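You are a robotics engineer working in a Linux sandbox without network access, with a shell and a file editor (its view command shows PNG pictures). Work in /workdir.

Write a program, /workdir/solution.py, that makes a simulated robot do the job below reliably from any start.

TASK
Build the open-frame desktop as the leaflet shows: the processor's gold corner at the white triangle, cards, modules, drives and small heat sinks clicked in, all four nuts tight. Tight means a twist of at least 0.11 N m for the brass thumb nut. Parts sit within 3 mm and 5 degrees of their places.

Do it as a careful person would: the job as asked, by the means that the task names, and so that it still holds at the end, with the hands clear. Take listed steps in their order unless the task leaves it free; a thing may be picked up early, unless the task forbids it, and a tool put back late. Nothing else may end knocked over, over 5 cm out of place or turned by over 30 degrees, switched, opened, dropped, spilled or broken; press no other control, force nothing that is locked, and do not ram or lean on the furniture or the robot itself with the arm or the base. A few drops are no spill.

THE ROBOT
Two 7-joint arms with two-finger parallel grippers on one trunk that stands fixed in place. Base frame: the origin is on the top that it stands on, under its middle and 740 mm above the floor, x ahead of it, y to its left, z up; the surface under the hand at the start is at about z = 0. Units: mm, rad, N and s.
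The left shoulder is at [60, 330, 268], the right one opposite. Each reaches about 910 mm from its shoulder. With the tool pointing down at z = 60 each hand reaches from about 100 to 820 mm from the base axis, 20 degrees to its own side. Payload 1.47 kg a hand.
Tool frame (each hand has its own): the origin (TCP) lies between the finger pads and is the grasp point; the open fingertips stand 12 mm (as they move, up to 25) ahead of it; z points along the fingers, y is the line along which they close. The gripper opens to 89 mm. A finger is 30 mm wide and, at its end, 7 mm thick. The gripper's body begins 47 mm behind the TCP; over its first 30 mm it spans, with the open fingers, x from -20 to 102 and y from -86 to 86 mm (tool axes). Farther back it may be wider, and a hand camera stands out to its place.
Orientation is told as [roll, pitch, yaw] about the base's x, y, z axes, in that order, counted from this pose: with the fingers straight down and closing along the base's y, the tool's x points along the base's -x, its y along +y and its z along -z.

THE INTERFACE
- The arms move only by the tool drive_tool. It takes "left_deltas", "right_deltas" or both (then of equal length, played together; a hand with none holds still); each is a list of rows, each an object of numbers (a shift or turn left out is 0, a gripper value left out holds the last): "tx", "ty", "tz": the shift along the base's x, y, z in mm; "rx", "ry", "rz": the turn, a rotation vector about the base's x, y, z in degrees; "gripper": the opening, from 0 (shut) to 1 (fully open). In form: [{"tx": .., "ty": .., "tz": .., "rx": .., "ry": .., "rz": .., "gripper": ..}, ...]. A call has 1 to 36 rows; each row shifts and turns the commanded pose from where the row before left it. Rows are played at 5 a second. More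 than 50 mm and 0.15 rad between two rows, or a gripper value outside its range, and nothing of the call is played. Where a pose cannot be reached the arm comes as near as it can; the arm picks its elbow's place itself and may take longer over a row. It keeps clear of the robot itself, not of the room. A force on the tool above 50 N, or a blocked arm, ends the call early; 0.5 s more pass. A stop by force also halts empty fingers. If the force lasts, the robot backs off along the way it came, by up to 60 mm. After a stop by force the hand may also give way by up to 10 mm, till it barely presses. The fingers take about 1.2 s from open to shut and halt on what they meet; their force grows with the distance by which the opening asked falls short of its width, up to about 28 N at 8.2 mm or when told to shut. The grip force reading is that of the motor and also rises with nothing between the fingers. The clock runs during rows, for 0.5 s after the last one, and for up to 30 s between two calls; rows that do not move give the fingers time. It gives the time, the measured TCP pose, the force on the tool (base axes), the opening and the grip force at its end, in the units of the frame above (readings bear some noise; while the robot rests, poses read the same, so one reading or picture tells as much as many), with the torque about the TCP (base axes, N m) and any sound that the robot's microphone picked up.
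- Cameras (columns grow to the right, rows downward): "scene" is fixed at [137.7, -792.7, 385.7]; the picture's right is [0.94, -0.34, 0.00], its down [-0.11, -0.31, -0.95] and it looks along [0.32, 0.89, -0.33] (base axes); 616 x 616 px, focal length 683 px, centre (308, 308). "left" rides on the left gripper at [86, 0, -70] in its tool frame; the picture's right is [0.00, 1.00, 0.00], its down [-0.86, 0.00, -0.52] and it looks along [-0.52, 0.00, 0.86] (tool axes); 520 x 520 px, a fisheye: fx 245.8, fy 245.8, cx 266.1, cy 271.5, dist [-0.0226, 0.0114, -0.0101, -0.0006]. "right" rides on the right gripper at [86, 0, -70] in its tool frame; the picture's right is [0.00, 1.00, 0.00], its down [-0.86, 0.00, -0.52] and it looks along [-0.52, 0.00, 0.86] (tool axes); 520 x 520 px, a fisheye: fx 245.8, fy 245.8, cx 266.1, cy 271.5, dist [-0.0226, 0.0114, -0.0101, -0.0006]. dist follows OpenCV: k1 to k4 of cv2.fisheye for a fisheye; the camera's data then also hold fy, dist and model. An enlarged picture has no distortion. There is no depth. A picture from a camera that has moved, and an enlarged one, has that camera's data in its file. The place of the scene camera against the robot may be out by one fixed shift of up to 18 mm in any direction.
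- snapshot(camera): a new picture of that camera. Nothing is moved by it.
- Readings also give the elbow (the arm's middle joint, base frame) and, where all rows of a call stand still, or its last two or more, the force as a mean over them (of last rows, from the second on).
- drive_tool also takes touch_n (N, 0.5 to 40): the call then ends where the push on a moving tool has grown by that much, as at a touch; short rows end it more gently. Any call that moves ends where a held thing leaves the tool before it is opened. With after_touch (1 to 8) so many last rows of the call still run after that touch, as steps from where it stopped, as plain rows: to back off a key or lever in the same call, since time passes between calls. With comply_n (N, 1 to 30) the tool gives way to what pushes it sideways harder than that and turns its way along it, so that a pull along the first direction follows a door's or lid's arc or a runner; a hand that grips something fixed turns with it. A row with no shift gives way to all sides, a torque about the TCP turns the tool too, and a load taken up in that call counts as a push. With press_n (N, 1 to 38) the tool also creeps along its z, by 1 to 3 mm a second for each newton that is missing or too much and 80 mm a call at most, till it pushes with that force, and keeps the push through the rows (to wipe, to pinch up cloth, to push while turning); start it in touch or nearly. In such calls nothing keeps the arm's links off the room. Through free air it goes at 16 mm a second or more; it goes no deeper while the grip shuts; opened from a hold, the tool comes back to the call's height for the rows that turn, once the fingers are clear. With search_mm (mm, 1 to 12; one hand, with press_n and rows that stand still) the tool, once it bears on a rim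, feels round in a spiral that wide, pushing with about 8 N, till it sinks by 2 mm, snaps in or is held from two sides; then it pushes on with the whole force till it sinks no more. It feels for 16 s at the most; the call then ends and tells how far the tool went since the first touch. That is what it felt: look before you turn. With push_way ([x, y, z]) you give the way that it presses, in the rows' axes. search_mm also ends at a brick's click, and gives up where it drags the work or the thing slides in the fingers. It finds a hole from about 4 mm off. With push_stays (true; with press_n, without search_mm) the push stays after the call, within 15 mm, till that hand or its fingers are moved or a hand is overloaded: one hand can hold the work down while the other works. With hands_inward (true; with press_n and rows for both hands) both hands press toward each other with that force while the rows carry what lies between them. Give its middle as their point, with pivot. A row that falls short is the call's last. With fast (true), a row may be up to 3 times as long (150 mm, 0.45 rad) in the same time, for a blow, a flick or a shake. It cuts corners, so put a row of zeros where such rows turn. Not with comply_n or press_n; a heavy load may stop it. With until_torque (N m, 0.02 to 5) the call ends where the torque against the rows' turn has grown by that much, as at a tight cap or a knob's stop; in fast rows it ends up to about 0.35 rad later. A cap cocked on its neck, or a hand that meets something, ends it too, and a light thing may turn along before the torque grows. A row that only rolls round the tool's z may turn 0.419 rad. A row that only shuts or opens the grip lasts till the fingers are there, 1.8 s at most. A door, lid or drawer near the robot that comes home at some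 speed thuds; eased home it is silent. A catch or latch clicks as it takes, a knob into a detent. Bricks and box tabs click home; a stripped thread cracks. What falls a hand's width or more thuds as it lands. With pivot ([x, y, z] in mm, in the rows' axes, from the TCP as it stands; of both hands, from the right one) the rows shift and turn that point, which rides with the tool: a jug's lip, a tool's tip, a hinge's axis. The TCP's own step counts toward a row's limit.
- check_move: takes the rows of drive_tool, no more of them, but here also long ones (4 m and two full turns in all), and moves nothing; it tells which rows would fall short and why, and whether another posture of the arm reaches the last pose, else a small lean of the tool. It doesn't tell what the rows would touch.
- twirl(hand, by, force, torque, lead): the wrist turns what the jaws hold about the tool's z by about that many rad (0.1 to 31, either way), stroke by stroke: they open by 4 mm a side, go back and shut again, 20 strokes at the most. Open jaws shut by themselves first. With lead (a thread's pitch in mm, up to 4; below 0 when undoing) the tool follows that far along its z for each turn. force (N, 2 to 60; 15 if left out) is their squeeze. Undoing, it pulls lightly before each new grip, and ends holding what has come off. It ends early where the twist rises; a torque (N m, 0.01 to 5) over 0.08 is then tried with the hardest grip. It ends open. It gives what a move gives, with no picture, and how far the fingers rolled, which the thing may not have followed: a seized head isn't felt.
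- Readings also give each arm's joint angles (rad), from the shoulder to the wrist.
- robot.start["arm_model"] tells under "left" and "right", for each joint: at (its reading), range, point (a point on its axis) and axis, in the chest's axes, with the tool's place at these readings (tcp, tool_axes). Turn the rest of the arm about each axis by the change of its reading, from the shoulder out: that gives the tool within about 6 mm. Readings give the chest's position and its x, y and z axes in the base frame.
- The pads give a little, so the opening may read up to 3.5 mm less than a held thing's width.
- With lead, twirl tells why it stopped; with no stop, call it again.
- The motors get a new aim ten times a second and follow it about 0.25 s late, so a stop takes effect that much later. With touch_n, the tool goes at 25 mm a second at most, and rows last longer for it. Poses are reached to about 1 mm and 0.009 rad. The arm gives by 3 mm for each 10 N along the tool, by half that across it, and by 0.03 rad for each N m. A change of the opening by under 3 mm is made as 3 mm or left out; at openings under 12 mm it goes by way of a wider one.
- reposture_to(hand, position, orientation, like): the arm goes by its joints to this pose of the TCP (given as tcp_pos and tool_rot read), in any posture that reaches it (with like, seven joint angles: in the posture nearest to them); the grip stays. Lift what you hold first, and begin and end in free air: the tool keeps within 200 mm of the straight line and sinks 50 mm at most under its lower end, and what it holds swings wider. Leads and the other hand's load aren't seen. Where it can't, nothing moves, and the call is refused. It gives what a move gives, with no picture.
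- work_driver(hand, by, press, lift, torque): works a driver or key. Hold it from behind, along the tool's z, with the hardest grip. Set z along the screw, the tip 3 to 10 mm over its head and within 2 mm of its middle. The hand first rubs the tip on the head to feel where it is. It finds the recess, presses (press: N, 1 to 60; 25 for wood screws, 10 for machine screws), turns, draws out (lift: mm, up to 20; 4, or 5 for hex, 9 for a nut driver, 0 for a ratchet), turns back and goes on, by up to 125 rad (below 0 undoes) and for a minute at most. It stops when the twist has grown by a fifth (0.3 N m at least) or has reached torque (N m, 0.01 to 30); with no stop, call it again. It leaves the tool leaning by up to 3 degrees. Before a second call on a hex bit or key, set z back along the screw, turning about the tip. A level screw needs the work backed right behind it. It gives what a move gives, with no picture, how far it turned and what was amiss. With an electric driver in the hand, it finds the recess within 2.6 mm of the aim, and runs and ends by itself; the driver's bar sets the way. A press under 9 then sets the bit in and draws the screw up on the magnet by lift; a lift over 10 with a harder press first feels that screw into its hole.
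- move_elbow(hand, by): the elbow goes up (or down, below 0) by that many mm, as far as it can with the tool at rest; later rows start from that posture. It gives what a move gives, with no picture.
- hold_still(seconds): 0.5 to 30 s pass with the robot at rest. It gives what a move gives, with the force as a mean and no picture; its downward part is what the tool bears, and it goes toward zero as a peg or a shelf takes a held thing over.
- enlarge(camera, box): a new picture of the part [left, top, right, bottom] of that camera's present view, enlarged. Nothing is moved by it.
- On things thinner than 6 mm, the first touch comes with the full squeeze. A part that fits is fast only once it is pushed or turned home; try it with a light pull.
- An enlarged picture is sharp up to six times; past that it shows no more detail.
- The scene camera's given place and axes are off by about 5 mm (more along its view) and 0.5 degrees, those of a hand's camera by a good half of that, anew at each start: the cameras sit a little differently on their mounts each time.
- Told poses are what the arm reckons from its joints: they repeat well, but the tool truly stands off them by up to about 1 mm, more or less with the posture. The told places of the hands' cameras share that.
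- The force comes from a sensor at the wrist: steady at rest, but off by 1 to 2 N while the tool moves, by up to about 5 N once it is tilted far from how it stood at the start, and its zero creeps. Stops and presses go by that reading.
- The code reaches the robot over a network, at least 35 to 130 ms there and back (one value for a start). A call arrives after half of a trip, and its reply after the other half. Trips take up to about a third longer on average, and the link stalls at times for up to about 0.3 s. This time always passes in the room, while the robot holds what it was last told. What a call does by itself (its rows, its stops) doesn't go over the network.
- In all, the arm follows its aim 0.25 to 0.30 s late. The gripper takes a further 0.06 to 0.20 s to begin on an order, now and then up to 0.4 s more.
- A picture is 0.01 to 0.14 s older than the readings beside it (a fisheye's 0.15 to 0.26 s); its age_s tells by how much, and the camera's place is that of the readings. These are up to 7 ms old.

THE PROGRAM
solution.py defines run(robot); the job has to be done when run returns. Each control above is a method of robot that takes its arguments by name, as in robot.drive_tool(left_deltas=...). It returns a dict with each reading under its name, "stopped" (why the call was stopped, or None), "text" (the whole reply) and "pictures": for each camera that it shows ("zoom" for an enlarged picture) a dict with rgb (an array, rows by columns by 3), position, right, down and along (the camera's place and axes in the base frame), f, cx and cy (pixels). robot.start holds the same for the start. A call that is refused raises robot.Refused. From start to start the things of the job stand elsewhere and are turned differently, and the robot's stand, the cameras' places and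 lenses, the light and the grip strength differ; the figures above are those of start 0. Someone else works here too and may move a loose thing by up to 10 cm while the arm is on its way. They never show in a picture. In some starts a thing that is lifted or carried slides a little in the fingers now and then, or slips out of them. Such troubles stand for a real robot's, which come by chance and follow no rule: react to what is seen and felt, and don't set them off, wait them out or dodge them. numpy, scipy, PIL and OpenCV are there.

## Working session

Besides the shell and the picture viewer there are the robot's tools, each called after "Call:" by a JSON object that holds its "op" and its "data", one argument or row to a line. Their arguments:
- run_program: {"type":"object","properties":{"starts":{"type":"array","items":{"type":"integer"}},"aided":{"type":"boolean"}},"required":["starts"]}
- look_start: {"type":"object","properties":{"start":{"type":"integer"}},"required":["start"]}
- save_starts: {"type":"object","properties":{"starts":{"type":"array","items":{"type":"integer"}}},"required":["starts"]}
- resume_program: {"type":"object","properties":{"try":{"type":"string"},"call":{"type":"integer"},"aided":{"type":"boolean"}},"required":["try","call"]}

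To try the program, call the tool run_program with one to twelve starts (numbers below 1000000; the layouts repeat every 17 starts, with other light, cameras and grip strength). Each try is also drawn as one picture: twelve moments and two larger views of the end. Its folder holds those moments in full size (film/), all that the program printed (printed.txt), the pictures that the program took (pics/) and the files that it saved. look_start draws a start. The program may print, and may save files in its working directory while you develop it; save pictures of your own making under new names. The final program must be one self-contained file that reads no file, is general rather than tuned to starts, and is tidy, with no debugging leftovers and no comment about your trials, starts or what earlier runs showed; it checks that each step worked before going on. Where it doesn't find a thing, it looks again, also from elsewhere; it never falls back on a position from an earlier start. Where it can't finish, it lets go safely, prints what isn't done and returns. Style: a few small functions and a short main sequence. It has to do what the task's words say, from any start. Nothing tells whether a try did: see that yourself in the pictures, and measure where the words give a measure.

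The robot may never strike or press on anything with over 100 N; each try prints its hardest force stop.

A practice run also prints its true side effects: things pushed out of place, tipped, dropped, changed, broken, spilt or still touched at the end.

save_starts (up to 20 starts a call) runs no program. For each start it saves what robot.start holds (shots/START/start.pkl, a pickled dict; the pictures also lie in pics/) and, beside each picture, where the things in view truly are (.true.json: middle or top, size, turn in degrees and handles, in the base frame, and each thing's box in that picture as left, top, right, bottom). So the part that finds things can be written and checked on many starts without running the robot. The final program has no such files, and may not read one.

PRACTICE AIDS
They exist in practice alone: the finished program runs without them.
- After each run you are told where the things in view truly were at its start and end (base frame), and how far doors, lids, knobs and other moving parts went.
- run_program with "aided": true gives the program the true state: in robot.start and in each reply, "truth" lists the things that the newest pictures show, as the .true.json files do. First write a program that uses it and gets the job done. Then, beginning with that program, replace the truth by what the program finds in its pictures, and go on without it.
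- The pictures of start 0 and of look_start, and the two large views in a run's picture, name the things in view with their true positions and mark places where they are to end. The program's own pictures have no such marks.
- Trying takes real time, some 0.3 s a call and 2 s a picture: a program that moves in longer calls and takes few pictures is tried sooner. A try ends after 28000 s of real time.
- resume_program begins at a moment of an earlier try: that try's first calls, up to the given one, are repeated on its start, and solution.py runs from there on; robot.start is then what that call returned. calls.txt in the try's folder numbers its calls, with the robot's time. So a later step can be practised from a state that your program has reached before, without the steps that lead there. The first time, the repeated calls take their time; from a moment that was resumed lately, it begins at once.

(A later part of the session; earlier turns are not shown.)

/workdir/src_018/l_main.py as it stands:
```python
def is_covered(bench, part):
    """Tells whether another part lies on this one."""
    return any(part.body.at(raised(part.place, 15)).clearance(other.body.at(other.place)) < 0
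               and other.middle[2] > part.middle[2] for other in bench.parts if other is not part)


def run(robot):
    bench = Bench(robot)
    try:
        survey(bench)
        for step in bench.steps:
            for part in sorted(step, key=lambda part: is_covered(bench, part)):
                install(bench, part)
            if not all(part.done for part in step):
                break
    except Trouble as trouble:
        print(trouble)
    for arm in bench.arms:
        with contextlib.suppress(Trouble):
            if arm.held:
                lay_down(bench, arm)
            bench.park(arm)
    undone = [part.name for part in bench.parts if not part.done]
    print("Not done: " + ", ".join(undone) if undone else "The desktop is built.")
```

```bash
cd /workdir && sed -n '118,156p' runs/034_start104/dev.txt | cut -c1-330; echo; sed -n '128,153p' runs/034_start105/dev.txt | cut -c1-330
```

```text
  160 t260 drive l 4x{tx: -1.38, ty: 0.23, tz: 65.0, ry: 0.11} {} -> [288.4, 282.1, 126.1] F [-0.4, 0.2, 0.5] g 10.8 
  161 t262 drive l 1x{gripper: 0.0} {} -> [288.4, 282.1, 125.8] F [-0.5, 0.0, 0.2] g 0.0 
  162 t264 repos l  {hand: left} -> [287.3, 281.8, 105.8] F [-0.3, -0.1, 0.5] g 0.0 
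  fit check_frame #164 q0.65 d [0.01, 0.67, -0.32] [0.0, 0.0, -0.1] f633 err 
  165 t267 drive l 4x{tx: 0.18, ty: 0.77, tz: -28.27, ry: 0.04, rz: -0.06} {touch_n: 4} -> [287.1, 282.4, 77.8] F [-0.5, 0.2, 0.8] g 0.0 
  166 t269 drive l 11x{tz: -26.0} {touch_n: 4} -> [287.1, 282.5, 67.6] F [-0.7, 0.0, 1.5] g 0.0 {'stopped': ' the force on the tool changed by as much as was asked;'}
  167 t270 drive l 1x{tz: -2.0} {} -> [288.2, 282.6, 67.3] F [-0.8, 0.0, 4.6] g 0.0 
  168 t271 drive l 1x{tx: -0.78, ty: -0.07, tz: -2.77} {} -> [288.2, 282.6, 67.1] F [-3.1, -0.3, 12.4] g 0.0 
  169 t272 drive l 1x{tx: -1.0, ty: -0.1, tz: -4.0} {} -> [288.2, 282.7, 67.0] F [-4.6, 1.5, 19.8] g 0.0 
  170 t272 drive l 1x{tx: -1.0, ty: 0.01, tz: -4.0} {} -> [288.2, 282.6, 66.9] F [-8.1, 3.3, 30.7] g 0.0 
  171 t273 drive l 1x{tx: -1.0, ty: 0.26, tz: -4.0} {} -> [288.2, 282.4, 66.9] F [-11.3, 5.8, 41.3] g 0.0 
  172 t274 drive l 1x{tx: -1.0, ty: 0.65, tz: -0.88} {} -> [288.2, 282.5, 66.8] F [-12.6, 2.6, 44.1] g 0.0 
  173 t275 drive l 3x{tx: 5.88, ty: -0.75, tz: 16.86, rx: -0.1, ry: -0.5} {} -> [288.6, 283.2, 67.6] F [-0.4, 0.1, 2.9] g 0.0 
  174 t277 drive l 4x{tx: -1.11, ty: 0.51, tz: 38.52, rx: 0.09, ry: 0.59, rz: 0.07} {} -> [287.0, 283.2, 104.6] F [-0.5, 0.2, 0.4] g 0.0 
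press_home PRESSED False (17.1s)
  175 t278 drive l 1x{gripper: 0.12} {} -> [286.9, 283.3, 104.7] F [-0.4, 0.3, 0.4] g 10.8 
  176 t280 repos l  {hand: left} -> [287.2, 283.0, 142.5] F [-0.3, -0.1, 0.4] g 10.8 
  177 t281 repos l  {hand: left} -> [287.4, 283.0, 101.2] F [-0.6, 0.2, 0.6] g 10.8 
  fit check_frame #179 q0.60 d [-0.27, -0.63, 0.61] [0.0, -0.3, 0.0] f767 err 
  180 t284 drive l 4x{tx: 5.36, ty: -0.67, tz: -25.24, rx: 0.05, ry: 11.74, rz: -0.02} {} -> [292.4, 282.0, 76.4] F [-0.7, 0.0, 0.7] g 10.8 
  181 t286 drive l 4x{tz: -15.0} {touch_n: 6} -> [292.4, 282.4, 61.4] F [-0.1, 0.4, 0.5] g 10.8 
  182 t287 drive l 1x{gripper: 0.0} {} -> [292.4, 282.4, 61.4] F [-0.2, 0.4, 0.5] g 3.2 
  183 t289 drive l 4x{tx: -11.6, tz: 1.41, ry: -24.0, rz: 0.03} {touch_n: 8} -> [292.9, 284.0, 62.0] F [0.1, 1.1, 0.4] g 3.2 {'stopped': ' the arm was blocked (forearm on something outside); th'} J [1.03, -0.49, -0.96, 2.85, -0.48, 0.87, 0.54] E [39.0, 447.0, 541.0]
     HARD ['hardest press of base, trunk or arm so far: 109 N']
  184 t290 drive l 3x{tz: -5.0} {touch_n: 4} -> [292.8, 283.5, 61.7] F [-0.5, 0.3, 0.6] g 3.2 {'stopped': ' the force on the tool changed by as much as was asked;'}
  185 t291 drive l 1x{tz: -2.0} {} -> [292.9, 283.4, 61.7] F [-2.6, 0.4, 6.9] g 3.2 
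  186 t292 drive l 1x{tx: -0.28, ty: 0.08, tz: -3.58} {} -> [293.2, 283.0, 61.6] F [-5.7, 0.4, 16.4] g 3.2 
  187 t293 drive l 1x{tx: -0.8, ty: 0.36, tz: -4.0} {} -> [295.0, 282.9, 60.1] F [-4.3, -1.6, 22.6] g 3.2 
  188 t294 drive l 1x{tx: -1.0, ty: 0.23, tz: -3.2} {} -> [295.0, 282.9, 58.7] F [-3.4, -1.5, 26.7] g 3.2 
  189 t295 drive l 1x{tx: -1.0, ty: 0.24, tz: -1.56} {} -> [295.1, 283.1, 57.9] F [-3.0, -0.6, 28.6] g 3.2 
  190 t296 drive l 2x{tx: 5.38, ty: -1.31, tz: 10.54, rx: -0.28, ry: -0.23, rz: 0.17} {} -> [295.0, 283.1, 57.9] F [-0.4, 0.3, 0.1] g 3.2 
  191 t297 drive l 1x{gripper: 0.12} {} -> [295.0, 283.1, 57.8] F [-0.5, 0.2, 0.2] g 10.8 
  192 t298 drive l 2x{tx: -2.65, ty: -0.77, tz: 3.71, rx: 0.21, ry: -0.12, rz: -0.56} {touch_n: 6} -> [293.0, 282.8, 61.2] F [-0.3, 0.3, 0.0] g 10.8 
  193 t299 drive l 1x{gripper: 0.0} {} -> [293.0, 282.8, 61.2] F [-0.3, 0.2, 0.0] g 3.2 
  194 t301 drive l 4x{tx: -11.6, tz: 1.41, ry: -24.0, rz: 0.03} {touch_n: 8} -> [292.7, 284.2, 61.5] F [1.1, 2.1, -0.1] g 3.2 {'stopped': ' the arm was blocked (forearm on something outside); th'} J [1.02, -0.48, -0.96, 2.85, -0.47, 0.86, 0.52] E [40.0, 445.0, 542.0]
     HARD ['hardest press of base, trunk or arm so far: 167 N']
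  195 t302 drive l 3x{tz: -5.0} {touch_n: 4} -> [292.8, 283.7, 61.3] F [-0.2, 0.4, 0.5] g 3.2 {'stopped': ' the force on the tool changed by as much as was asked;'}
  196 t303 drive l 1x{tz: -2.0} {} -> [292.9, 283.6, 61.2] F [-1.2, 4.2, 6.7] g 3.2 
  197 t304 drive l 1x{tx: -0.17, ty: 0.45, tz: -3.55} {} -> [293.1, 283.6, 61.2] F [-4.2, 2.2, 15.9] g 3.2 

  171 t283 drive l 1x{tx: -1.0, ty: 0.58, tz: -4.0} {} -> [290.8, 226.7, 66.7] F [-8.2, 2.7, 30.3] g 0.0 
  172 t284 drive l 1x{tx: -1.0, ty: 0.66, tz: -4.0} {} -> [290.8, 226.8, 66.7] F [-11.3, 2.8, 40.5] g 0.0 
  173 t284 drive l 1x{tx: -1.0, ty: 0.6, tz: -0.68} {} -> [290.7, 226.9, 66.6] F [-10.4, 1.1, 41.6] g 0.0 
  174 t286 drive l 3x{tx: 4.26, ty: -2.97, tz: 16.7, rx: -0.44, ry: -0.54, rz: -0.11} {} -> [290.3, 226.7, 67.2] F [0.2, 0.3, 2.9] g 0.0 
  175 t287 drive l 4x{tx: -0.97, ty: 0.44, tz: 38.74, rx: 0.5, ry: 0.67, rz: 0.14} {} -> [289.2, 227.0, 105.6] F [0.4, -0.4, -0.5] g 0.0 
press_home PRESSED False (16.5s)
  176 t288 drive l 1x{gripper: 0.12} {} -> [289.2, 227.0, 105.5] F [0.1, -0.3, -0.7] g 10.8 
  177 t290 repos l  {hand: left} -> [306.6, 150.2, 148.6] F [0.3, 0.2, -0.6] g 10.8 
  178 t292 repos l  {hand: left} -> [289.1, 227.7, 101.0] F [-0.2, -0.1, 0.2] g 10.8 
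  fit check_frame #180 q0.50 d [-0.51, -0.6, 0.33] [0.0, -0.2, 0.0] f766 err 
  181 t295 drive l 4x{tx: 5.09, ty: -0.59, tz: -25.46, rx: -0.16, ry: 11.83, rz: 0.06} {} -> [294.7, 227.0, 75.6] F [-0.6, 0.1, -0.2] g 10.8 
  182 t296 drive l 4x{tz: -15.0} {touch_n: 6} -> [294.1, 227.0, 60.7] F [0.1, 0.2, -0.1] g 10.8 
  183 t297 drive l 1x{gripper: 0.0} {} -> [294.3, 226.9, 60.8] F [-0.2, -0.6, -0.2] g 3.2 
  184 t300 drive l 4x{tx: -11.6, ty: -0.18, tz: 1.46, rx: 0.37, ry: -24.0, rz: -0.05} {touch_n: 8} -> [284.9, 228.6, 63.5] F [0.2, -2.6, 1.4] g 3.2 {'stopped': ' the arm was blocked (forearm on something outside); th'} J [0.52, -0.58, -0.14, 3.15, -0.38, 0.42, 0.77] E [-38.0, 396.0, 541.0]
     HARD ['hardest press of base, trunk or arm so far: 138 N']
  185 t301 drive l 3x{tz: -5.0} {touch_n: 4} -> [285.1, 228.4, 63.0] F [-0.1, -2.7, 0.2] g 3.2 {'stopped': ' the force on the tool changed by as much as was asked;'}
  186 t302 drive l 1x{tz: -2.0} {} -> [285.2, 228.3, 62.7] F [-2.8, 0.2, 4.7] g 3.2 
  187 t303 drive l 1x{tx: -0.34, ty: 0.36, tz: -3.12} {} -> [285.0, 228.3, 62.4] F [-7.2, -0.7, 12.1] g 3.2 
  188 t304 drive l 1x{tx: -0.64, ty: 0.27, tz: -4.0} {} -> [284.5, 227.2, 59.2] F [-7.6, -3.7, 14.4] g 3.2 
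  189 t305 drive l 1x{tx: 0.38, ty: -1.83, tz: 5.33, rx: -0.1, ry: -0.35, rz: -0.08} {} -> [284.4, 227.0, 59.2] F [-0.1, -1.0, 0.4] g 3.2 
  190 t306 drive l 1x{gripper: 0.12} {} -> [284.3, 227.0, 59.1] F [0.1, 0.0, 0.1] g 10.8 
  191 t307 drive l 4x{tx: 10.32, ty: -0.44, tz: 2.21, rx: 0.06, ry: 22.63, rz: -1.12} {touch_n: 6} -> [295.1, 227.0, 61.5] F [-0.4, 0.0, -0.7] g 10.8 
  192 t308 drive l 1x{gripper: 0.0} {} -> [294.7, 226.8, 61.5] F [-2.7, -0.4, -0.1] g 3.2 
  193 t310 drive l 4x{tx: -11.6, ty: -0.18, tz: 1.46, rx: 0.37, ry: -24.0, rz: -0.05} {touch_n: 8} -> [285.8, 227.0, 62.5] F [0.3, -0.3, 0.2] g 3.2 {'stopped': ' the arm was blocked (forearm on something outside); th'} J [0.58, -0.54, -0.19, 3.1, -0.36, 0.47, 0.73] E [-23.0, 396.0, 546.0]
  194 t311 drive l 3x{tz: -5.0} {touch_n: 4} -> [285.5, 226.7, 61.0] F [0.1, -0.4, 0.5] g 3.2 {'stopped': ' the force on the tool changed by as much as was asked;'}
  195 t312 drive l 1x{tz: -2.0} {} -> [285.5, 226.5, 60.9] F [-2.7, 0.7, 6.3] g 3.2 
```

```bash
cd /workdir && grep -l "hardest press" runs/*/dev.txt | tr '\n' ' '; echo; grep -h "HARD" runs/03[0-3]*/dev.txt runs/029*/dev.txt | sort | uniq -c | sort -rn | head; grep -c "something outside" runs/*/dev.txt | grep -v ":0"; cat src/j_plan.py src/l_main.py
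```

```text
runs/014_start12/dev.txt runs/015_start12/dev.txt runs/018_start39/dev.txt runs/018_start44/dev.txt runs/018_start46/dev.txt runs/019_start40/dev.txt runs/019_start43/dev.txt runs/019_start50/dev.txt runs/026_start68/dev.txt runs/026_start70/dev.txt runs/034_start104/dev.txt runs/034_start105/dev.txt 
runs/014_start12/dev.txt:3
runs/015_start12/dev.txt:1
runs/018_start39/dev.txt:3
runs/018_start44/dev.txt:7
runs/018_start46/dev.txt:1
runs/019_start40/dev.txt:10
runs/019_start43/dev.txt:3
runs/019_start50/dev.txt:1
runs/026_start68/dev.txt:2
runs/026_start70/dev.txt:1
runs/029_start85/dev.txt:1
runs/034_start104/dev.txt:11
runs/034_start105/dev.txt:17
# ---------------------------------------------------------------- choosing grips

APPROACH = 65.0  # how far short of a grip the hand stops to look
LIFT = 60.0
HOVER = 40.0  # how far above its seat's mouth a part stops
HANDOVER = 3.0  # the cost of passing a part to the other hand


def kinds_of(tools, costs):
    """The usable grips from the cheapest on, the cheapest one of each way of turning the hand, and each grip's way."""
    order = np.argsort(costs)[:np.isfinite(costs).sum()]
    _, firsts, kinds = np.unique(tools[order, :3, :3].round(2) + 0, axis=0, return_index=True, return_inverse=True)
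    return order, order[firsts], kinds.ravel()


def usable(bench, arm, part, grips, place, stops_of, most_lean):
    """The cost of each grip with the part at a place, infinite where the arm cannot use it, and the postures to arrive in."""
    scene, tools = bench.scene(arm, part, parked=True), place @ grips.tools
    lean = np.arccos(np.clip(-tools[:, 2, 2], -1, 1))
    upright, gaps, joints = (lean < most_lean) & np.isfinite(grips.costs), np.zeros(len(tools)), np.zeros((len(tools), 7))
    made = grips.costs == 0  # a grip that the hand already has is kept if it nearly fits
    gaps[upright] = grips[upright].clearance(place, scene + arm.links[:2]) + 1.5 * made[upright]
    costs = np.where(gaps > 0.8, grips.costs + 1.5 / np.maximum(gaps, 0.8) + 3 * (lean / most_lean) ** 1.5, np.inf)
    order, firsts, kinds = kinds_of(tools, costs)
    if len(order):
        postures, found = arm.postures(stops_of(tools[firsts]), hand_boxes(30), scene, 5)
        costs[order] += np.where(found, strain(postures) + part.mishaps[arm] / 2, np.inf)[kinds]
        joints[order] = postures[kinds]
    return Grips(grips.tools, grips.widths, costs), joints


def at_pick(bench, arm, part, grips):
    return usable(bench, arm, part, grips, part.place, lambda tools: [backed(tools, APPROACH), tools, raised(tools, LIFT)], 80 * DEG)


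def at_seat(bench, arm, part, grips):
    """The cost of setting the part in with each grip, the best of its seats for that, and the postures to arrive in."""
    def stops(tools):
        return [raised(tools, part.depth + HOVER), tools, backed(tools, APPROACH)]

    options = [usable(bench, arm, part, grips, bench.frame.place @ seat, stops, 50 * DEG) for seat in part.seats]
    costs, joints = np.array([option.costs for option, _ in options]), np.array([joints for _, joints in options])
    costs += np.linalg.norm(placed(inv(part.seat) @ part.seats[:, None] @ grips.tools, 15 * Z)[..., :2], axis=-1) / 30
    costs[(joints[..., 3] < 0.62) & (grips.costs > 0)] = np.inf  # a grip yet to be made needs reach to spare
    best = costs.argmin(0)
    return costs.min(0), part.seats[best], joints[best, np.arange(len(best))]


def handed_on(part, grips):
    """The part's grips with the cost of taking it over from one of the given grips, and from which."""
    firsts = kinds_of(grips.tools, grips.costs)[1]
    givers = firsts[np.argsort(grips.costs[firsts] + RNG.random(len(firsts)))[:30]]
    costs = np.full((len(givers), len(part.grips.costs)), np.inf)
    for row, giver in zip(costs, givers):
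        apart = part.grips.tools[:, :3, 2] @ grips.tools[giver, :3, 2] < 0.3
        gaps = part.grips[apart].clearance(np.eye(4), hand_boxes(grips.widths[giver], SLACK).at(grips.tools[giver]))
        row[apart] = np.where(gaps > 2, grips.costs[giver] + HANDOVER + 4 / np.maximum(gaps, 2), np.inf)
    return Grips(part.grips.tools, part.grips.widths, part.grips.costs + costs.min(0)), givers[costs.argmin(0)]


def choose(bench, part, options):
    """From pairs of an arm and its possible grips: the best arm, and the grips by which the part goes from hand to hand."""
    best, least = None, np.inf
    stages = [(arm, [grips], []) for arm, grips in options]
    for first, layers, links in stages:
        if np.isfinite(layers[-1].costs).any():
            costs = at_seat(bench, first.other if len(links) % 2 else first, part, layers[-1])[0]
            if costs.min() < least:
                chain = [np.argmin(costs + 0.1 * RNG.random(len(costs)))]
                for link in links[::-1]:
                    chain.insert(0, link[chain[0]])
                best, least = (first, [layer[[k]] for layer, k in zip(layers, chain)]), costs.min()
            if len(links) < 2 and layers[-1].costs.min() + HANDOVER + 2 < least:
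                takers, link = handed_on(part, layers[-1])
                stages.append((first, layers + [takers], links + [link]))
    if best is None:
        raise Trouble(f"no grip gets the {part.name} into its place")
    return best


def hemmed_in(arm, joints, other_joints):
    """For pairs of postures, whether the other arm stands in this one's straight way to where it parks."""
    steps = joints + np.linspace(0.2, 1, 10)[:, None, None] ** 2 * (PARKED - joints)
    return arm.boxes(steps).clearance(arm.other.boxes(other_joints)).min(0) < 15


def meeting(bench, giver, part, grip):
    """Postures of both arms in which the giver shows the part, and the other hand stands ready for the grip."""
    taker, count = giver.other, 3000
    places = pose(RNG.uniform((220, -150, 130), (450, 200, 320), (count, 3)), Rotation.random(count, RNG).as_rotvec())
    gives, takes = places @ inv(part.local), places @ grip.tools[0]
    natural = sum(tools[:, :3, 2] @ unit(np.array([100, -arm.foot[1], -400])) for arm, tools in ((giver, gives), (taker, takes)))
    chosen = np.argsort(-natural)[:120]
    gives, takes, scene = gives[chosen], takes[chosen], bench.scene(giver, parked=True)
    give_joints, given = giver.postures([gives, backed(gives, APPROACH)], giver.hand(), scene, 20)
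    take_joints, taken = taker.postures([backed(takes, APPROACH), takes], hand_boxes(grip.widths[0], SLACK),
                                        bench.scene(taker, part, parked=True), 20)
    closed = taker.solve(takes, take_joints, rounds=8)[0]
    room = np.minimum(giver.boxes(give_joints).clearance(taker.link_boxes(closed)),
                      giver.link_boxes(give_joints).clearance(taker.boxes(closed)))
    fitting = np.flatnonzero(given & taken & (room > 15))
    if not len(fitting):
        raise Trouble(f"the hands cannot meet at the {part.name}")
    give_joints, take_joints, closed = give_joints[fitting], take_joints[fitting], closed[fitting]
    opened = giver.solve(backed(gives[fitting], APPROACH), give_joints, rounds=8)[0]
    costs = strain(give_joints) + strain(take_joints) + places[chosen[fitting], 2, 3] / 200
    costs += 2 * hemmed_in(giver, opened, closed) + hemmed_in(taker, take_joints, give_joints)
    return give_joints[costs.argmin()], take_joints[costs.argmin()]
def is_blocked(bench, part):
    """Tells whether another part lies on this one, or no grip gets at it."""
    covered = any(part.body.at(raised(part.place, 15)).clearance(other.body.at(other.place)) < 0
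                  and other.middle[2] > part.middle[2] for other in bench.parts if other is not part)
    return covered or all(np.isinf(at_pick(bench, arm, part, part.grips)[0].costs.min()) for arm in bench.arms)


def clear_away(bench):
    """Puts down what the hands still hold, and takes them out of the way."""
    for arm in bench.arms:
        with contextlib.suppress(Trouble, Slip):
            if arm.held:
                lay_down(bench, arm)
    for arm in bench.arms:
        with contextlib.suppress(Trouble, Slip):
            bench.make_way(arm)


def run(robot):
    bench = Bench(robot)
    try:
        survey(bench)
        for step in bench.steps:
            for part in sorted(step, key=lambda part: is_blocked(bench, part)):
                install(bench, part)
            if isinstance(step[0], Nut):
                tighten(bench, step)
            if not all(part.done for part in step):
                break
    except Exception as trouble:
        print(trouble)
    clear_away(bench)
    undone = [part.name for part in bench.parts if not part.done]
    print("Not done: " + ", ".join(undone) if undone else "The desktop is built.")
```

```bash
cd /workdir && grep -oh "the arm was blocked[^;]*;" runs/*/dev.txt | sort | uniq -c; for s in 111 107; do echo == $s; awk '/PRESSED False/{f=1} f' runs/034_start$s/dev.txt | cut -c1-200 | sed 's/the force on the tool changed by as much as was asked;/touch/' | head -48; done
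```

```text
     60 the arm was blocked (forearm on something outside);
      1 the arm was blocked (hand on something outside);
      2 the arm was blocked (upper arm on something outside);
     36 the arm was blocked;
== 111
press_home PRESSED False (22.4s)
  180 t284 drive r 1x{gripper: 0.12} {} -> [223.3, 252.0, 104.6] F [0.0, 0.3, 0.0] g 10.8 
  181 t285 repos r  {hand: right} -> [240.5, 223.6, 140.8] F [0.3, 0.5, -0.1] g 10.8 
  182 t287 repos r  {hand: right} -> [223.7, 252.9, 101.9] F [-0.1, 0.4, 0.0] g 10.8 
  fit check_frame #184 q0.49 d [-1.1, -0.76, 0.6] [0.2, -0.3, 0.0] f790 err 
  185 t290 drive r 4x{tx: 4.4, ty: -0.28, tz: -24.97, rx: -1.22, ry: 11.66, rz: 0.05} {} -> [228.3, 252.9, 76.9] F [-0.2, 0.2, -0.3] g 10.8 
  186 t291 drive r 4x{tz: -15.0} {touch_n: 6} -> [228.3, 252.6, 60.9] F [0.1, 0.3, -0.4] g 10.8 
  187 t293 drive r 1x{gripper: 0.0} {} -> [228.5, 252.4, 61.1] F [0.3, -0.2, 0.0] g 3.2 
  188 t294 drive r 4x{tx: -11.51, ty: -1.39, tz: 1.45, rx: 2.87, ry: -23.83, rz: -0.06} {touch_n: 8} -> [216.0, 250.8, 62.7] F [0.0, -2.0, -0.1] g 3.2 
  189 t295 drive r 3x{tz: -5.0} {touch_n: 4} -> [216.2, 250.8, 62.1] F [-0.1, -0.7, 0.1] g 3.2 {'stopped': ' touch'}
  190 t296 drive r 1x{tz: -2.0} {} -> [216.8, 250.8, 60.8] F [0.3, -2.9, 2.1] g 3.2 
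  191 t297 drive r 1x{tx: -0.38, ty: -0.22, tz: -2.5} {} -> [216.8, 250.9, 60.8] F [0.3, -4.6, 5.2] g 3.2 
  192 t298 drive r 1x{tx: -0.38, ty: -0.46, tz: -3.27} {} -> [216.8, 250.8, 60.8] F [-0.5, -6.1, 10.0] g 3.2 
  193 t298 drive r 1x{tx: -0.46, ty: -0.54, tz: -4.0} {} -> [216.8, 250.9, 60.7] F [-0.6, -9.4, 16.2] g 3.6 
  194 t299 drive r 1x{tx: -0.47, ty: -0.94, tz: -4.0} {} -> [216.7, 250.8, 60.7] F [-1.8, -11.4, 22.2] g 3.6 
  195 t300 drive r 1x{tx: -0.52, ty: -1.0, tz: -3.16} {} -> [216.6, 250.7, 60.6] F [-1.2, -10.8, 25.9] g 3.6 
  196 t301 drive r 1x{tx: -0.39, ty: -0.94, tz: -1.68} {} -> [216.7, 250.6, 59.8] F [-1.4, -10.1, 27.0] g 3.6 
  197 t302 drive r 1x{tx: -0.48, ty: -0.8, tz: -1.24} {} -> [216.7, 250.5, 59.4] F [-0.6, -9.8, 27.6] g 3.6 
  198 t303 drive r 1x{tx: -0.4, ty: -0.7, tz: -1.0} {} -> [216.7, 250.5, 59.0] F [0.1, -8.2, 28.2] g 3.6 
  199 t304 drive r 4x{tx: 3.98, ty: 5.3, tz: 19.76, rx: 1.0, ry: -0.81, rz: -0.32} {} -> [216.8, 250.2, 59.0] F [-0.2, -2.2, 1.4] g 3.2 
  200 t305 drive r 1x{gripper: 0.12} {} -> [216.7, 251.1, 58.7] F [0.2, 0.4, 0.4] g 10.8 
  201 t307 drive r 4x{tx: 11.4, ty: 2.12, tz: 2.47, rx: -3.64, ry: 24.51, rz: 0.49} {touch_n: 6} -> [227.7, 253.0, 62.2] F [0.0, 0.5, -0.2] g 10.8 
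  202 t308 drive r 1x{gripper: 0.0} {} -> [228.2, 252.0, 60.8] F [-0.4, -2.6, 0.0] g 3.2 
  203 t310 drive r 4x{tx: -11.51, ty: -1.39, tz: 1.45, rx: 2.87, ry: -23.83, rz: -0.06} {touch_n: 8} -> [216.8, 251.0, 62.9] F [1.1, -2.4, 0.4] g 3.2 
  204 t310 drive r 3x{tz: -5.0} {touch_n: 4} -> [216.9, 251.0, 62.9] F [0.3, -1.5, -0.2] g 3.2 {'stopped': ' touch'}
  205 t311 drive r 1x{tz: -2.0} {} -> [217.0, 251.1, 61.7] F [0.4, -3.9, 2.2] g 3.2 
  206 t312 drive r 1x{tx: -0.06, ty: -0.31, tz: -2.6} {} -> [217.5, 251.2, 61.3] F [-0.1, -5.4, 4.8] g 3.6 {'heard': 'snap'}
  207 t313 drive r 1x{tx: 0.66, ty: 0.51, tz: 3.0, rx: -0.18, ry: -0.37, rz: -0.05} {} -> [217.4, 251.2, 61.4] F [0.1, -3.2, 0.7] g 3.2 
  208 t314 drive r 1x{gripper: 0.12} {} -> [217.0, 252.1, 61.4] F [0.1, 0.2, 0.1] g 10.8 
  209 t316 drive r 4x{tx: 10.6, ty: 1.42, tz: 0.17, rx: -2.81, ry: 24.38} {touch_n: 6} -> [227.2, 254.1, 61.9] F [0.0, 0.2, 0.1] g 10.8 
  210 t317 drive r 1x{gripper: 0.0} {} -> [227.6, 252.5, 61.5] F [-0.9, -3.9, 1.6] g 3.2 
  211 t319 drive r 1x{gripper: 0.12} {} -> [227.6, 252.3, 61.4] F [-0.3, 0.2, 0.0] g 10.8 
  212 t320 drive r 4x{tx: 12.67, ty: 1.58, tz: 63.55, rx: -0.42} {} -> [240.3, 255.2, 125.0] F [-0.1, 0.0, 0.1] g 10.8 
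roll_home ROLLED True (41.2s)
RESULT True
  213 t323 repos r  {hand: right} -> [468.8, -19.0, 437.2] F [-0.2, 0.6, 0.1] g 10.8 
  214 t325 repos r  {hand: right} -> [332.6, -329.0, 621.9] F [0.1, 0.8, 0.3] g 10.8 
  215 t328 repos l  {hand: left} -> [234.6, 320.2, 171.5] F [0.3, 0.2, -0.2] g 88.8 
SAY True (12, [226.0, 252.0, 36.0]) [222.4 252.   34.2]
== 107
press_home PRESSED False (24.5s)
  182 t294 drive r 1x{gripper: 0.12} {} -> [199.7, 366.3, 105.0] F [0.3, 0.1, 0.0] g 10.8 
  183 t296 repos r  {hand: right} -> [247.2, 315.1, 115.0] F [0.3, 0.2, 0.1] g 10.8 
  184 t298 repos r  {hand: right} -> [200.5, 366.8, 101.6] F [0.2, 0.0, 0.0] g 10.8 
  fit check_frame #186 q0.52 d [-0.51, 0.26, 0.07] [0.0, 0.0, -0.1] f761 err 
  187 t301 drive r 4x{tx: 5.5, ty: 0.66, tz: -25.48, rx: -0.56, ry: 12.01, rz: -0.11} {} -> [204.3, 365.8, 80.4] F [0.0, -0.5, -0.1] g 10.8 
  188 t303 drive r 4x{tz: -15.0} {touch_n: 6} -> [204.2, 366.0, 65.8] F [0.3, -0.4, 0.4] g 10.8 
  189 t304 drive r 1x{gripper: 0.0} {} -> [203.9, 366.5, 65.1] F [0.0, 2.2, -0.1] g 2.8 
  190 t305 drive r 4x{tx: -11.58, ty: -0.53, tz: 1.43, rx: 1.1, ry: -23.97, rz: 0.05} {touch_n: 8} -> [197.5, 365.2, 66.7] F [0.2, 0.6, 1.4] g 0.0 {'stopped': ' the held thing left the tool; the comma
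  191 t307 drive r 3x{tz: -5.0} {touch_n: 4} -> [198.1, 365.8, 66.6] F [0.1, 0.5, 1.2] g 0.0 {'stopped': ' touch'}
  192 t308 drive r 1x{tz: -2.0} {} -> [197.7, 365.9, 66.5] F [-0.1, 0.2, 2.9] g 0.0 
  193 t309 drive r 1x{tx: 0.26, ty: -0.1, tz: -2.42} {} -> [198.0, 366.2, 66.4] F [0.1, 0.3, 4.8] g 0.0 
  194 t309 drive r 1x{tx: 0.07, ty: -0.3, tz: -2.9} {} -> [198.0, 367.0, 66.3] F [-0.2, -0.5, 8.5] g 0.0 
  195 t310 drive r 1x{tx: 0.04, ty: -0.94, tz: -3.83} {} -> [198.1, 366.9, 66.2] F [-1.1, -0.1, 11.3] g 0.0 
  196 t311 drive r 1x{tx: -0.12, ty: -0.83, tz: -4.0} {} -> [198.0, 366.8, 66.1] F [-1.1, -1.3, 16.2] g 0.0 
  197 t312 drive r 1x{tx: -0.05, ty: -0.88, tz: -4.0} {} -> [198.0, 366.7, 66.1] F [-1.0, -1.9, 20.7] g 0.0 
  198 t314 drive r 1x{tx: -0.04, ty: -0.87, tz: -4.0} {} -> [197.8, 366.9, 66.1] F [-0.5, -2.9, 27.5] g 0.0 
  199 t315 drive r 1x{tx: 0.15, ty: -1.0, tz: -1.48} {} -> [197.9, 366.8, 66.1] F [-1.1, -0.5, 29.7] g 0.0 
  200 t316 drive r 1x{tx: 0.02, ty: -0.8, tz: -0.6} {} -> [195.3, 365.2, 66.3] F [-0.5, 2.1, 32.2] g 0.0 
  201 t317 drive r 5x{tx: -3.13, ty: 5.12, tz: 24.93, rx: 1.66, ry: -0.09, rz: 0.1} {} -> [195.3, 365.1, 66.3] F [-0.4, 1.7, 32.3] g 0.0 
  202 t319 drive r 1x{gripper: 0.12} {} -> [195.1, 364.9, 65.5] F [0.3, 0.7, 0.2] g 10.8 
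  203 t320 drive r 3x{tx: 10.57, ty: 2.03, tz: -5.24, rx: -2.4, ry: 17.22, rz: 0.02} {touch_n: 6} -> [197.9, 365.3, 55.2] F [0.7, 2.3, -0.1] g 11.2 {'stopped': ' the force on the tool changed by as mu
  204 t322 drive r 1x{gripper: 0.0} {} -> [196.3, 366.0, 56.5] F [-0.3, 3.3, 0.9] g 3.2 
  205 t323 drive r 2x{tx: -3.62, ty: 1.4, tz: 7.29, rx: 0.22, ry: -9.27, rz: -0.28} {touch_n: 8} -> [195.2, 365.8, 57.2] F [-0.2, 4.8, -1.6] g 3.2 
  206 t324 drive r 3x{tz: -5.0} {touch_n: 4} -> [195.6, 366.0, 56.7] F [0.1, 1.2, 0.2] g 3.2 {'stopped': ' touch'}
  207 t325 drive r 1x{tz: -2.0} {} -> [195.7, 365.9, 56.7] F [-0.4, 2.9, 2.6] g 3.2 
  208 t326 drive r 1x{tx: -0.12, ty: 0.24, tz: -2.6} {} -> [195.7, 365.9, 56.7] F [-0.6, 2.2, 3.8] g 3.2 
  209 t327 drive r 1x{tx: -0.14, ty: 0.17, tz: -2.9} {} -> [195.7, 365.9, 56.7] F [-0.6, 2.5, 3.9] g 3.2 
  210 t328 drive r 1x{tx: -0.14, ty: 0.2, tz: -2.92} {} -> [195.7, 365.9, 56.7] F [-0.5, 2.4, 3.9] g 3.2 
  211 t329 drive r 1x{tx: -0.13, ty: 0.19, tz: -2.92} {} -> [195.7, 365.9, 56.7] F [-0.5, 2.4, 4.0] g 3.2 
  212 t330 drive r 1x{tx: -0.13, ty: 0.19, tz: -2.95} {} -> [195.7, 365.9, 56.7] F [-0.6, 2.5, 3.7] g 3.2 
  213 t330 drive r 1x{tx: -0.14, ty: 0.2, tz: -2.88} {} -> [195.7, 365.9, 56.7] F [-0.4, 2.5, 3.8] g 3.2 
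  214 t331 drive r 1x{tx: -0.12, ty: 0.2, tz: -2.9} {} -> [195.7, 365.9, 56.7] F [-0.6, 2.5, 3.9] g 3.2 
  215 t332 drive r 1x{tx: -0.14, ty: 0.2, tz: -2.93} {} -> [195.7, 365.9, 56.7] F [-0.5, 2.5, 3.8] g 3.2 
  216 t333 drive r 1x{tx: -0.13, ty: 0.2, tz: -2.9} {} -> [195.7, 365.9, 56.7] F [-0.6, 2.5, 3.8] g 3.2 
  217 t334 drive r 1x{tx: -0.14, ty: 0.2, tz: -2.9} {} -> [195.7, 365.9, 56.7] F [-0.5, 2.5, 3.7] g 3.2 
  218 t335 drive r 1x{tx: -0.13, ty: 0.2, tz: -2.88} {} -> [195.7, 365.9, 56.7] F [-0.6, 2.4, 3.8] g 3.2 
  219 t336 drive r 1x{tx: -0.14, ty: 0.19, tz: -2.9} {} -> [195.7, 365.9, 56.7] F [-0.4, 2.3, 3.8] g 3.2 
  220 t336 drive r 1x{tx: -0.12, ty: 0.18, tz: -2.9} {} -> [195.7, 365.9, 56.7] F [-0.5, 2.4, 3.7] g 3.2 
  221 t337 drive r 1x{tx: -0.13, ty: 0.19, tz: -2.88} {} -> [195.7, 365.9, 56.7] F [-0.5, 2.5, 3.9] g 3.2 
  222 t338 drive r 1x{tx: -0.13, ty: 0.2, tz: -2.93} {} -> [195.7, 365.9, 56.7] F [-0.7, 2.5, 3.9] g 3.2 
  223 t339 drive r 1x{tx: -0.15, ty: 0.2, tz: -2.93} {} -> [195.7, 365.9, 56.7] F [-0.6, 2.5, 3.8] g 3.2 
  224 t340 drive r 1x{tx: -0.14, ty: 0.2, tz: -2.9} {} -> [195.7, 365.9, 56.7] F [-0.5, 2.4, 3.9] g 3.2 
  225 t342 drive r 9x{tx: 2.37, ty: -3.45, tz: 51.1, rx: 0.34, ry: 0.13} {} -> [198.6, 361.7, 104.8] F [0.4, 0.4, 0.2] g 3.2 
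  226 t344 drive r 1x{gripper: 0.12} {} -> [198.9, 361.6, 104.8] F [0.3, 0.3, 0.2] g 10.8 
  227 t346 drive r 3x{tx: 10.17, ty: 1.33, tz: 4.36, rx: -1.45, ry: 16.69, rz: -0.37} {touch_n: 6} -> [207.1, 361.3, 108.6] F [-0.6, -0.4, -0.2] g 10.8 
  228 t347 drive r 1x{gripper: 0.0} {} -> [206.6, 361.4, 108.6] F [0.0, -0.4, -0.1] g 0.0 
  229 t348 drive r 1x{gripper: 0.12} {} -> [206.6, 361.4, 108.6] F [-0.1, -0.4, -0.2] g 10.8 
```

```bash
cd /workdir && awk '/PRESSED False/{f=1} f' runs/034_start113/dev.txt | cut -c1-170 | sed 's/the force on the tool changed by as much as was asked;/touch/' | grep -v "1x{t" | head -70; grep -n "coin\|COIN" src/f_models.py
```

```text
press_home PRESSED False (24.9s)
  249 t383 drive r 1x{gripper: 0.12} {} -> [207.3, 328.1, 105.3] F [0.3, -0.2, -0.3] g 10.9 
  250 t385 repos r  {hand: right} -> [223.7, 327.6, 115.4] F [0.1, 0.3, 0.1] g 10.9 
  251 t386 repos r  {hand: right} -> [208.5, 328.7, 101.4] F [0.2, -0.3, -0.1] g 10.9 
  fit check_frame #253 q0.55 d [-0.56, 0.7, 0.18] [0.0, 0.0, -0.1] f754 err 
  254 t389 drive r 4x{tx: 5.37, ty: 1.09, tz: -25.5, rx: -0.58, ry: 11.94, rz: -0.08} {} -> [213.2, 329.8, 76.9] F [-0.1, 0.1, 0.2] g 10.9 
  255 t390 drive r 4x{tz: -15.0} {touch_n: 6} -> [213.0, 329.7, 60.6] F [-0.3, 0.1, 0.1] g 10.9 
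  256 t392 drive r 1x{gripper: 0.0} {} -> [212.9, 329.7, 60.4] F [-0.4, 0.4, 0.0] g 3.2 
  257 t393 drive r 4x{tx: -11.58, ty: -0.55, tz: 1.44, rx: 1.13, ry: -23.97, rz: 0.02} {touch_n: 8} -> [203.9, 329.6, 62.3] F [0.6, -0.3, -0.3] g 3.2 
  258 t394 drive r 3x{tz: -5.0} {touch_n: 4} -> [203.9, 329.3, 60.3] F [0.5, -0.3, 1.3] g 3.2 
  277 t411 drive r 7x{tx: 1.59, ty: -0.27, tz: 40.12, ry: 4.5, rz: -0.06} {} -> [204.7, 329.7, 99.5] F [0.0, -0.4, -0.2] g 3.2 
  278 t413 drive r 1x{gripper: 0.12} {} -> [205.0, 329.3, 99.4] F [0.4, -0.3, -0.1] g 10.9 
  279 t414 drive r 3x{tx: 9.29, ty: 0.48, tz: 0.94, rx: -1.13, ry: 19.47, rz: 0.08} {touch_n: 6} -> [214.2, 329.8, 100.4] F [0.2, -0.3, 0.3] g 10.9 
  280 t416 drive r 1x{gripper: 0.0} {} -> [214.3, 329.8, 100.3] F [0.2, -0.3, 0.4] g 0.0 
  281 t417 drive r 1x{gripper: 0.12} {} -> [214.4, 329.8, 100.2] F [0.2, -0.2, 0.6] g 10.9 
  282 t419 drive r 6x{tx: 19.1, ty: 0.78, tz: 101.55, rx: -0.04, ry: 4.28, rz: 0.11} {} -> [226.6, 329.4, 170.3] F [0.0, -0.2, 0.4] g 10.9 
roll_home ROLLED False (38.5s)
SAY coin cell: the coin cell is not home
  283 t421 repos r  {hand: right} -> [473.3, 37.1, 495.4] F [0.4, -0.5, -0.1] g 10.9 
  284 t424 repos r  {hand: right} -> [333.4, -329.1, 672.4] F [0.4, -0.3, 0.0] g 10.9 
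  285 t426 repos r  {hand: right} -> [332.3, -329.7, 622.3] F [0.3, -0.5, 0.0] g 10.9 
  286 t429 repos l  {hand: left} -> [222.3, 393.3, 203.8] F [0.2, 0.5, -0.1] g 88.7 
  289 t433 repos l  {hand: left} -> [317.8, 416.4, 148.8] F [0.1, 0.1, -0.1] g 88.7 
  292 t436 repos l  {hand: left} -> [304.0, 312.7, 187.0] F [0.7, 0.3, 0.4] g 88.7 
STATE s294 call 294 real 601 cpu 133
  truth [(294, [204.0, 329.0, 39.0], 30)]
search coin cell r22 q0.07 at [203.9, 328.3, 38.1] up [0.06, -0.09, 0.99] err [-0.1, -0.7, -0.9] (5.2s)
  295 t447 repos l  {hand: left} -> [180.2, 477.4, 310.0] F [0.1, 0.7, 0.1] g 88.7 
  298 t450 repos l  {hand: left} -> [364.4, 468.0, 309.8] F [0.0, 0.2, -0.1] g 88.7 
  301 t453 repos l  {hand: left} -> [542.8, 462.5, 309.6] F [0.3, 0.6, 0.0] g 88.7 
  304 t456 repos l  {hand: left} -> [294.1, 150.7, 366.4] F [0.0, 0.4, 0.3] g 88.7 
  305 t459 repos l  {hand: left} -> [90.7, 194.7, 294.1] F [0.3, 0.9, 0.2] g 88.7 
  308 t461 repos l  {hand: left} -> [83.3, 179.3, 332.0] F [0.0, 0.7, 0.0] g 88.7 
  309 t464 repos l  {hand: left} -> [319.6, 233.9, 308.7] F [0.2, 0.5, 0.3] g 88.7 
  312 t467 repos l  {hand: left} -> [485.9, 245.1, 309.5] F [-0.2, 0.5, 0.0] g 88.7 
  315 t470 repos l  {hand: left} -> [135.8, 35.8, 311.5] F [-0.1, 0.5, 0.4] g 88.7 
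  318 t474 repos l  {hand: left} -> [337.2, 37.5, 312.0] F [0.2, 0.5, 0.1] g 88.7 
  321 t478 repos l  {hand: left} -> [503.7, 30.8, 310.6] F [-0.2, 0.5, 0.2] g 88.7 
  324 t482 repos l  {hand: left} -> [331.7, 330.4, 622.1] F [-0.3, 0.2, -0.3] g 88.7 
  325 t484 repos r  {hand: right} -> [162.5, -175.1, 309.5] F [-0.1, -0.6, 0.3] g 10.9 
  326 t486 drive r 1x{gripper: 1.0} {} -> [162.7, -175.4, 310.1] F [0.2, -0.4, 0.2] g 88.7 
  329 t489 repos r  {hand: right} -> [318.1, -190.1, 308.6] F [-0.2, -0.5, 0.0] g 88.7 
  332 t493 repos r  {hand: right} -> [555.0, -168.5, 309.2] F [-0.7, -0.3, 0.6] g 88.7 
  335 t496 repos r  {hand: right} -> [150.1, -205.9, 290.9] F [0.5, -0.5, 0.4] g 88.7 
  338 t500 repos r  {hand: right} -> [270.6, -312.9, 312.8] F [0.2, -0.2, -0.2] g 88.7 
  341 t503 repos r  {hand: right} -> [472.0, -269.4, 308.7] F [0.3, -0.5, 0.0] g 88.7 
follow frame [1.1, -0.6, -0.2, 0.0, 0.0, -0.2]
follow parts rack [1.0, -0.4, -0.1, 0.0, 0.0, -0.2]
follow card rack [-0.1, 0.3, 0.2, 0.0, 0.0, 0.1]
STATE s343 call 343 real 660 cpu 141
  truth [(343, [204.0, 329.0, 39.0], 30)]
search coin cell r600 q0.41 at [540.9, -109.1, 23.7] up [-0.46, 0.58, -0.68] err [336.9, -438.1, -15.3] (6.0s)
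  344 t514 repos r  {hand: right} -> [476.2, -92.0, 192.9] F [0.7, -0.1, 0.3] g 88.7 
  347 t517 repos r  {hand: right} -> [546.4, -146.9, 201.5] F [-0.1, -0.2, 0.5] g 88.7 
  350 t520 repos r  {hand: right} -> [518.1, -101.1, 254.5] F [-0.2, 0.1, 0.1] g 88.7 
  351 t522 repos r  {hand: right} -> [473.2, -35.7, 224.4] F [0.5, -0.5, -0.1] g 88.7 
  352 t524 repos r  {hand: right} -> [472.4, -35.2, 175.7] F [0.3, -0.6, 0.1] g 88.7 
STATE s354 call 354 real 681 cpu 147
  truth [(354, [204.0, 329.0, 39.0], 30)]
search coin cell r22 q0.30 at [545.0, -108.1, 18.1] up [-0.18, 0.66, -0.73] err [341.0, -437.1, -20.9] (4.4s)
  355 t531 repos r  {hand: right} -> [331.1, -330.0, 623.2] F [0.0, -0.4, -0.2] g 88.7 
  356 t534 repos l  {hand: left} -> [179.5, 477.4, 309.5] F [0.2, 0.4, 0.3] g 88.7 
  359 t537 repos l  {hand: left} -> [364.3, 468.7, 309.5] F [0.3, 0.4, 0.4] g 88.7 
  362 t540 repos l  {hand: left} -> [542.3, 462.0, 308.6] F [0.2, 0.4, -0.3] g 88.7 
  365 t543 repos l  {hand: left} -> [293.7, 150.7, 366.7] F [0.4, 0.6, 0.1] g 88.7 
  366 t546 repos l  {hand: left} -> [90.3, 194.3, 294.2] F [0.5, 0.6, 0.4] g 88.7 
  369 t550 repos l  {hand: left} -> [319.1, 233.6, 308.6] F [0.1, 0.8, 0.4] g 88.7 
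  372 t553 repos l  {hand: left} -> [485.5, 245.0, 309.4] F [0.0, 0.4, 0.2] g 88.7 
  375 t556 repos l  {hand: left} -> [135.9, 35.9, 311.3] F [0.2, 0.6, 0.2] g 88.7 
  378 t560 repos l  {hand: left} -> [337.7, 38.0, 311.3] F [0.0, 0.3, 0.2] g 88.7 
12:         "coin": ("black", -142, -88, 8.7, 25.5, 10), "chipset": ("grey", -4, -88, 27.8, 27.8, 2.5),
84:#<COIN
85:COIN = [rod("grey", 0, 10, 10, -1.6, 1.6, 0)]
```

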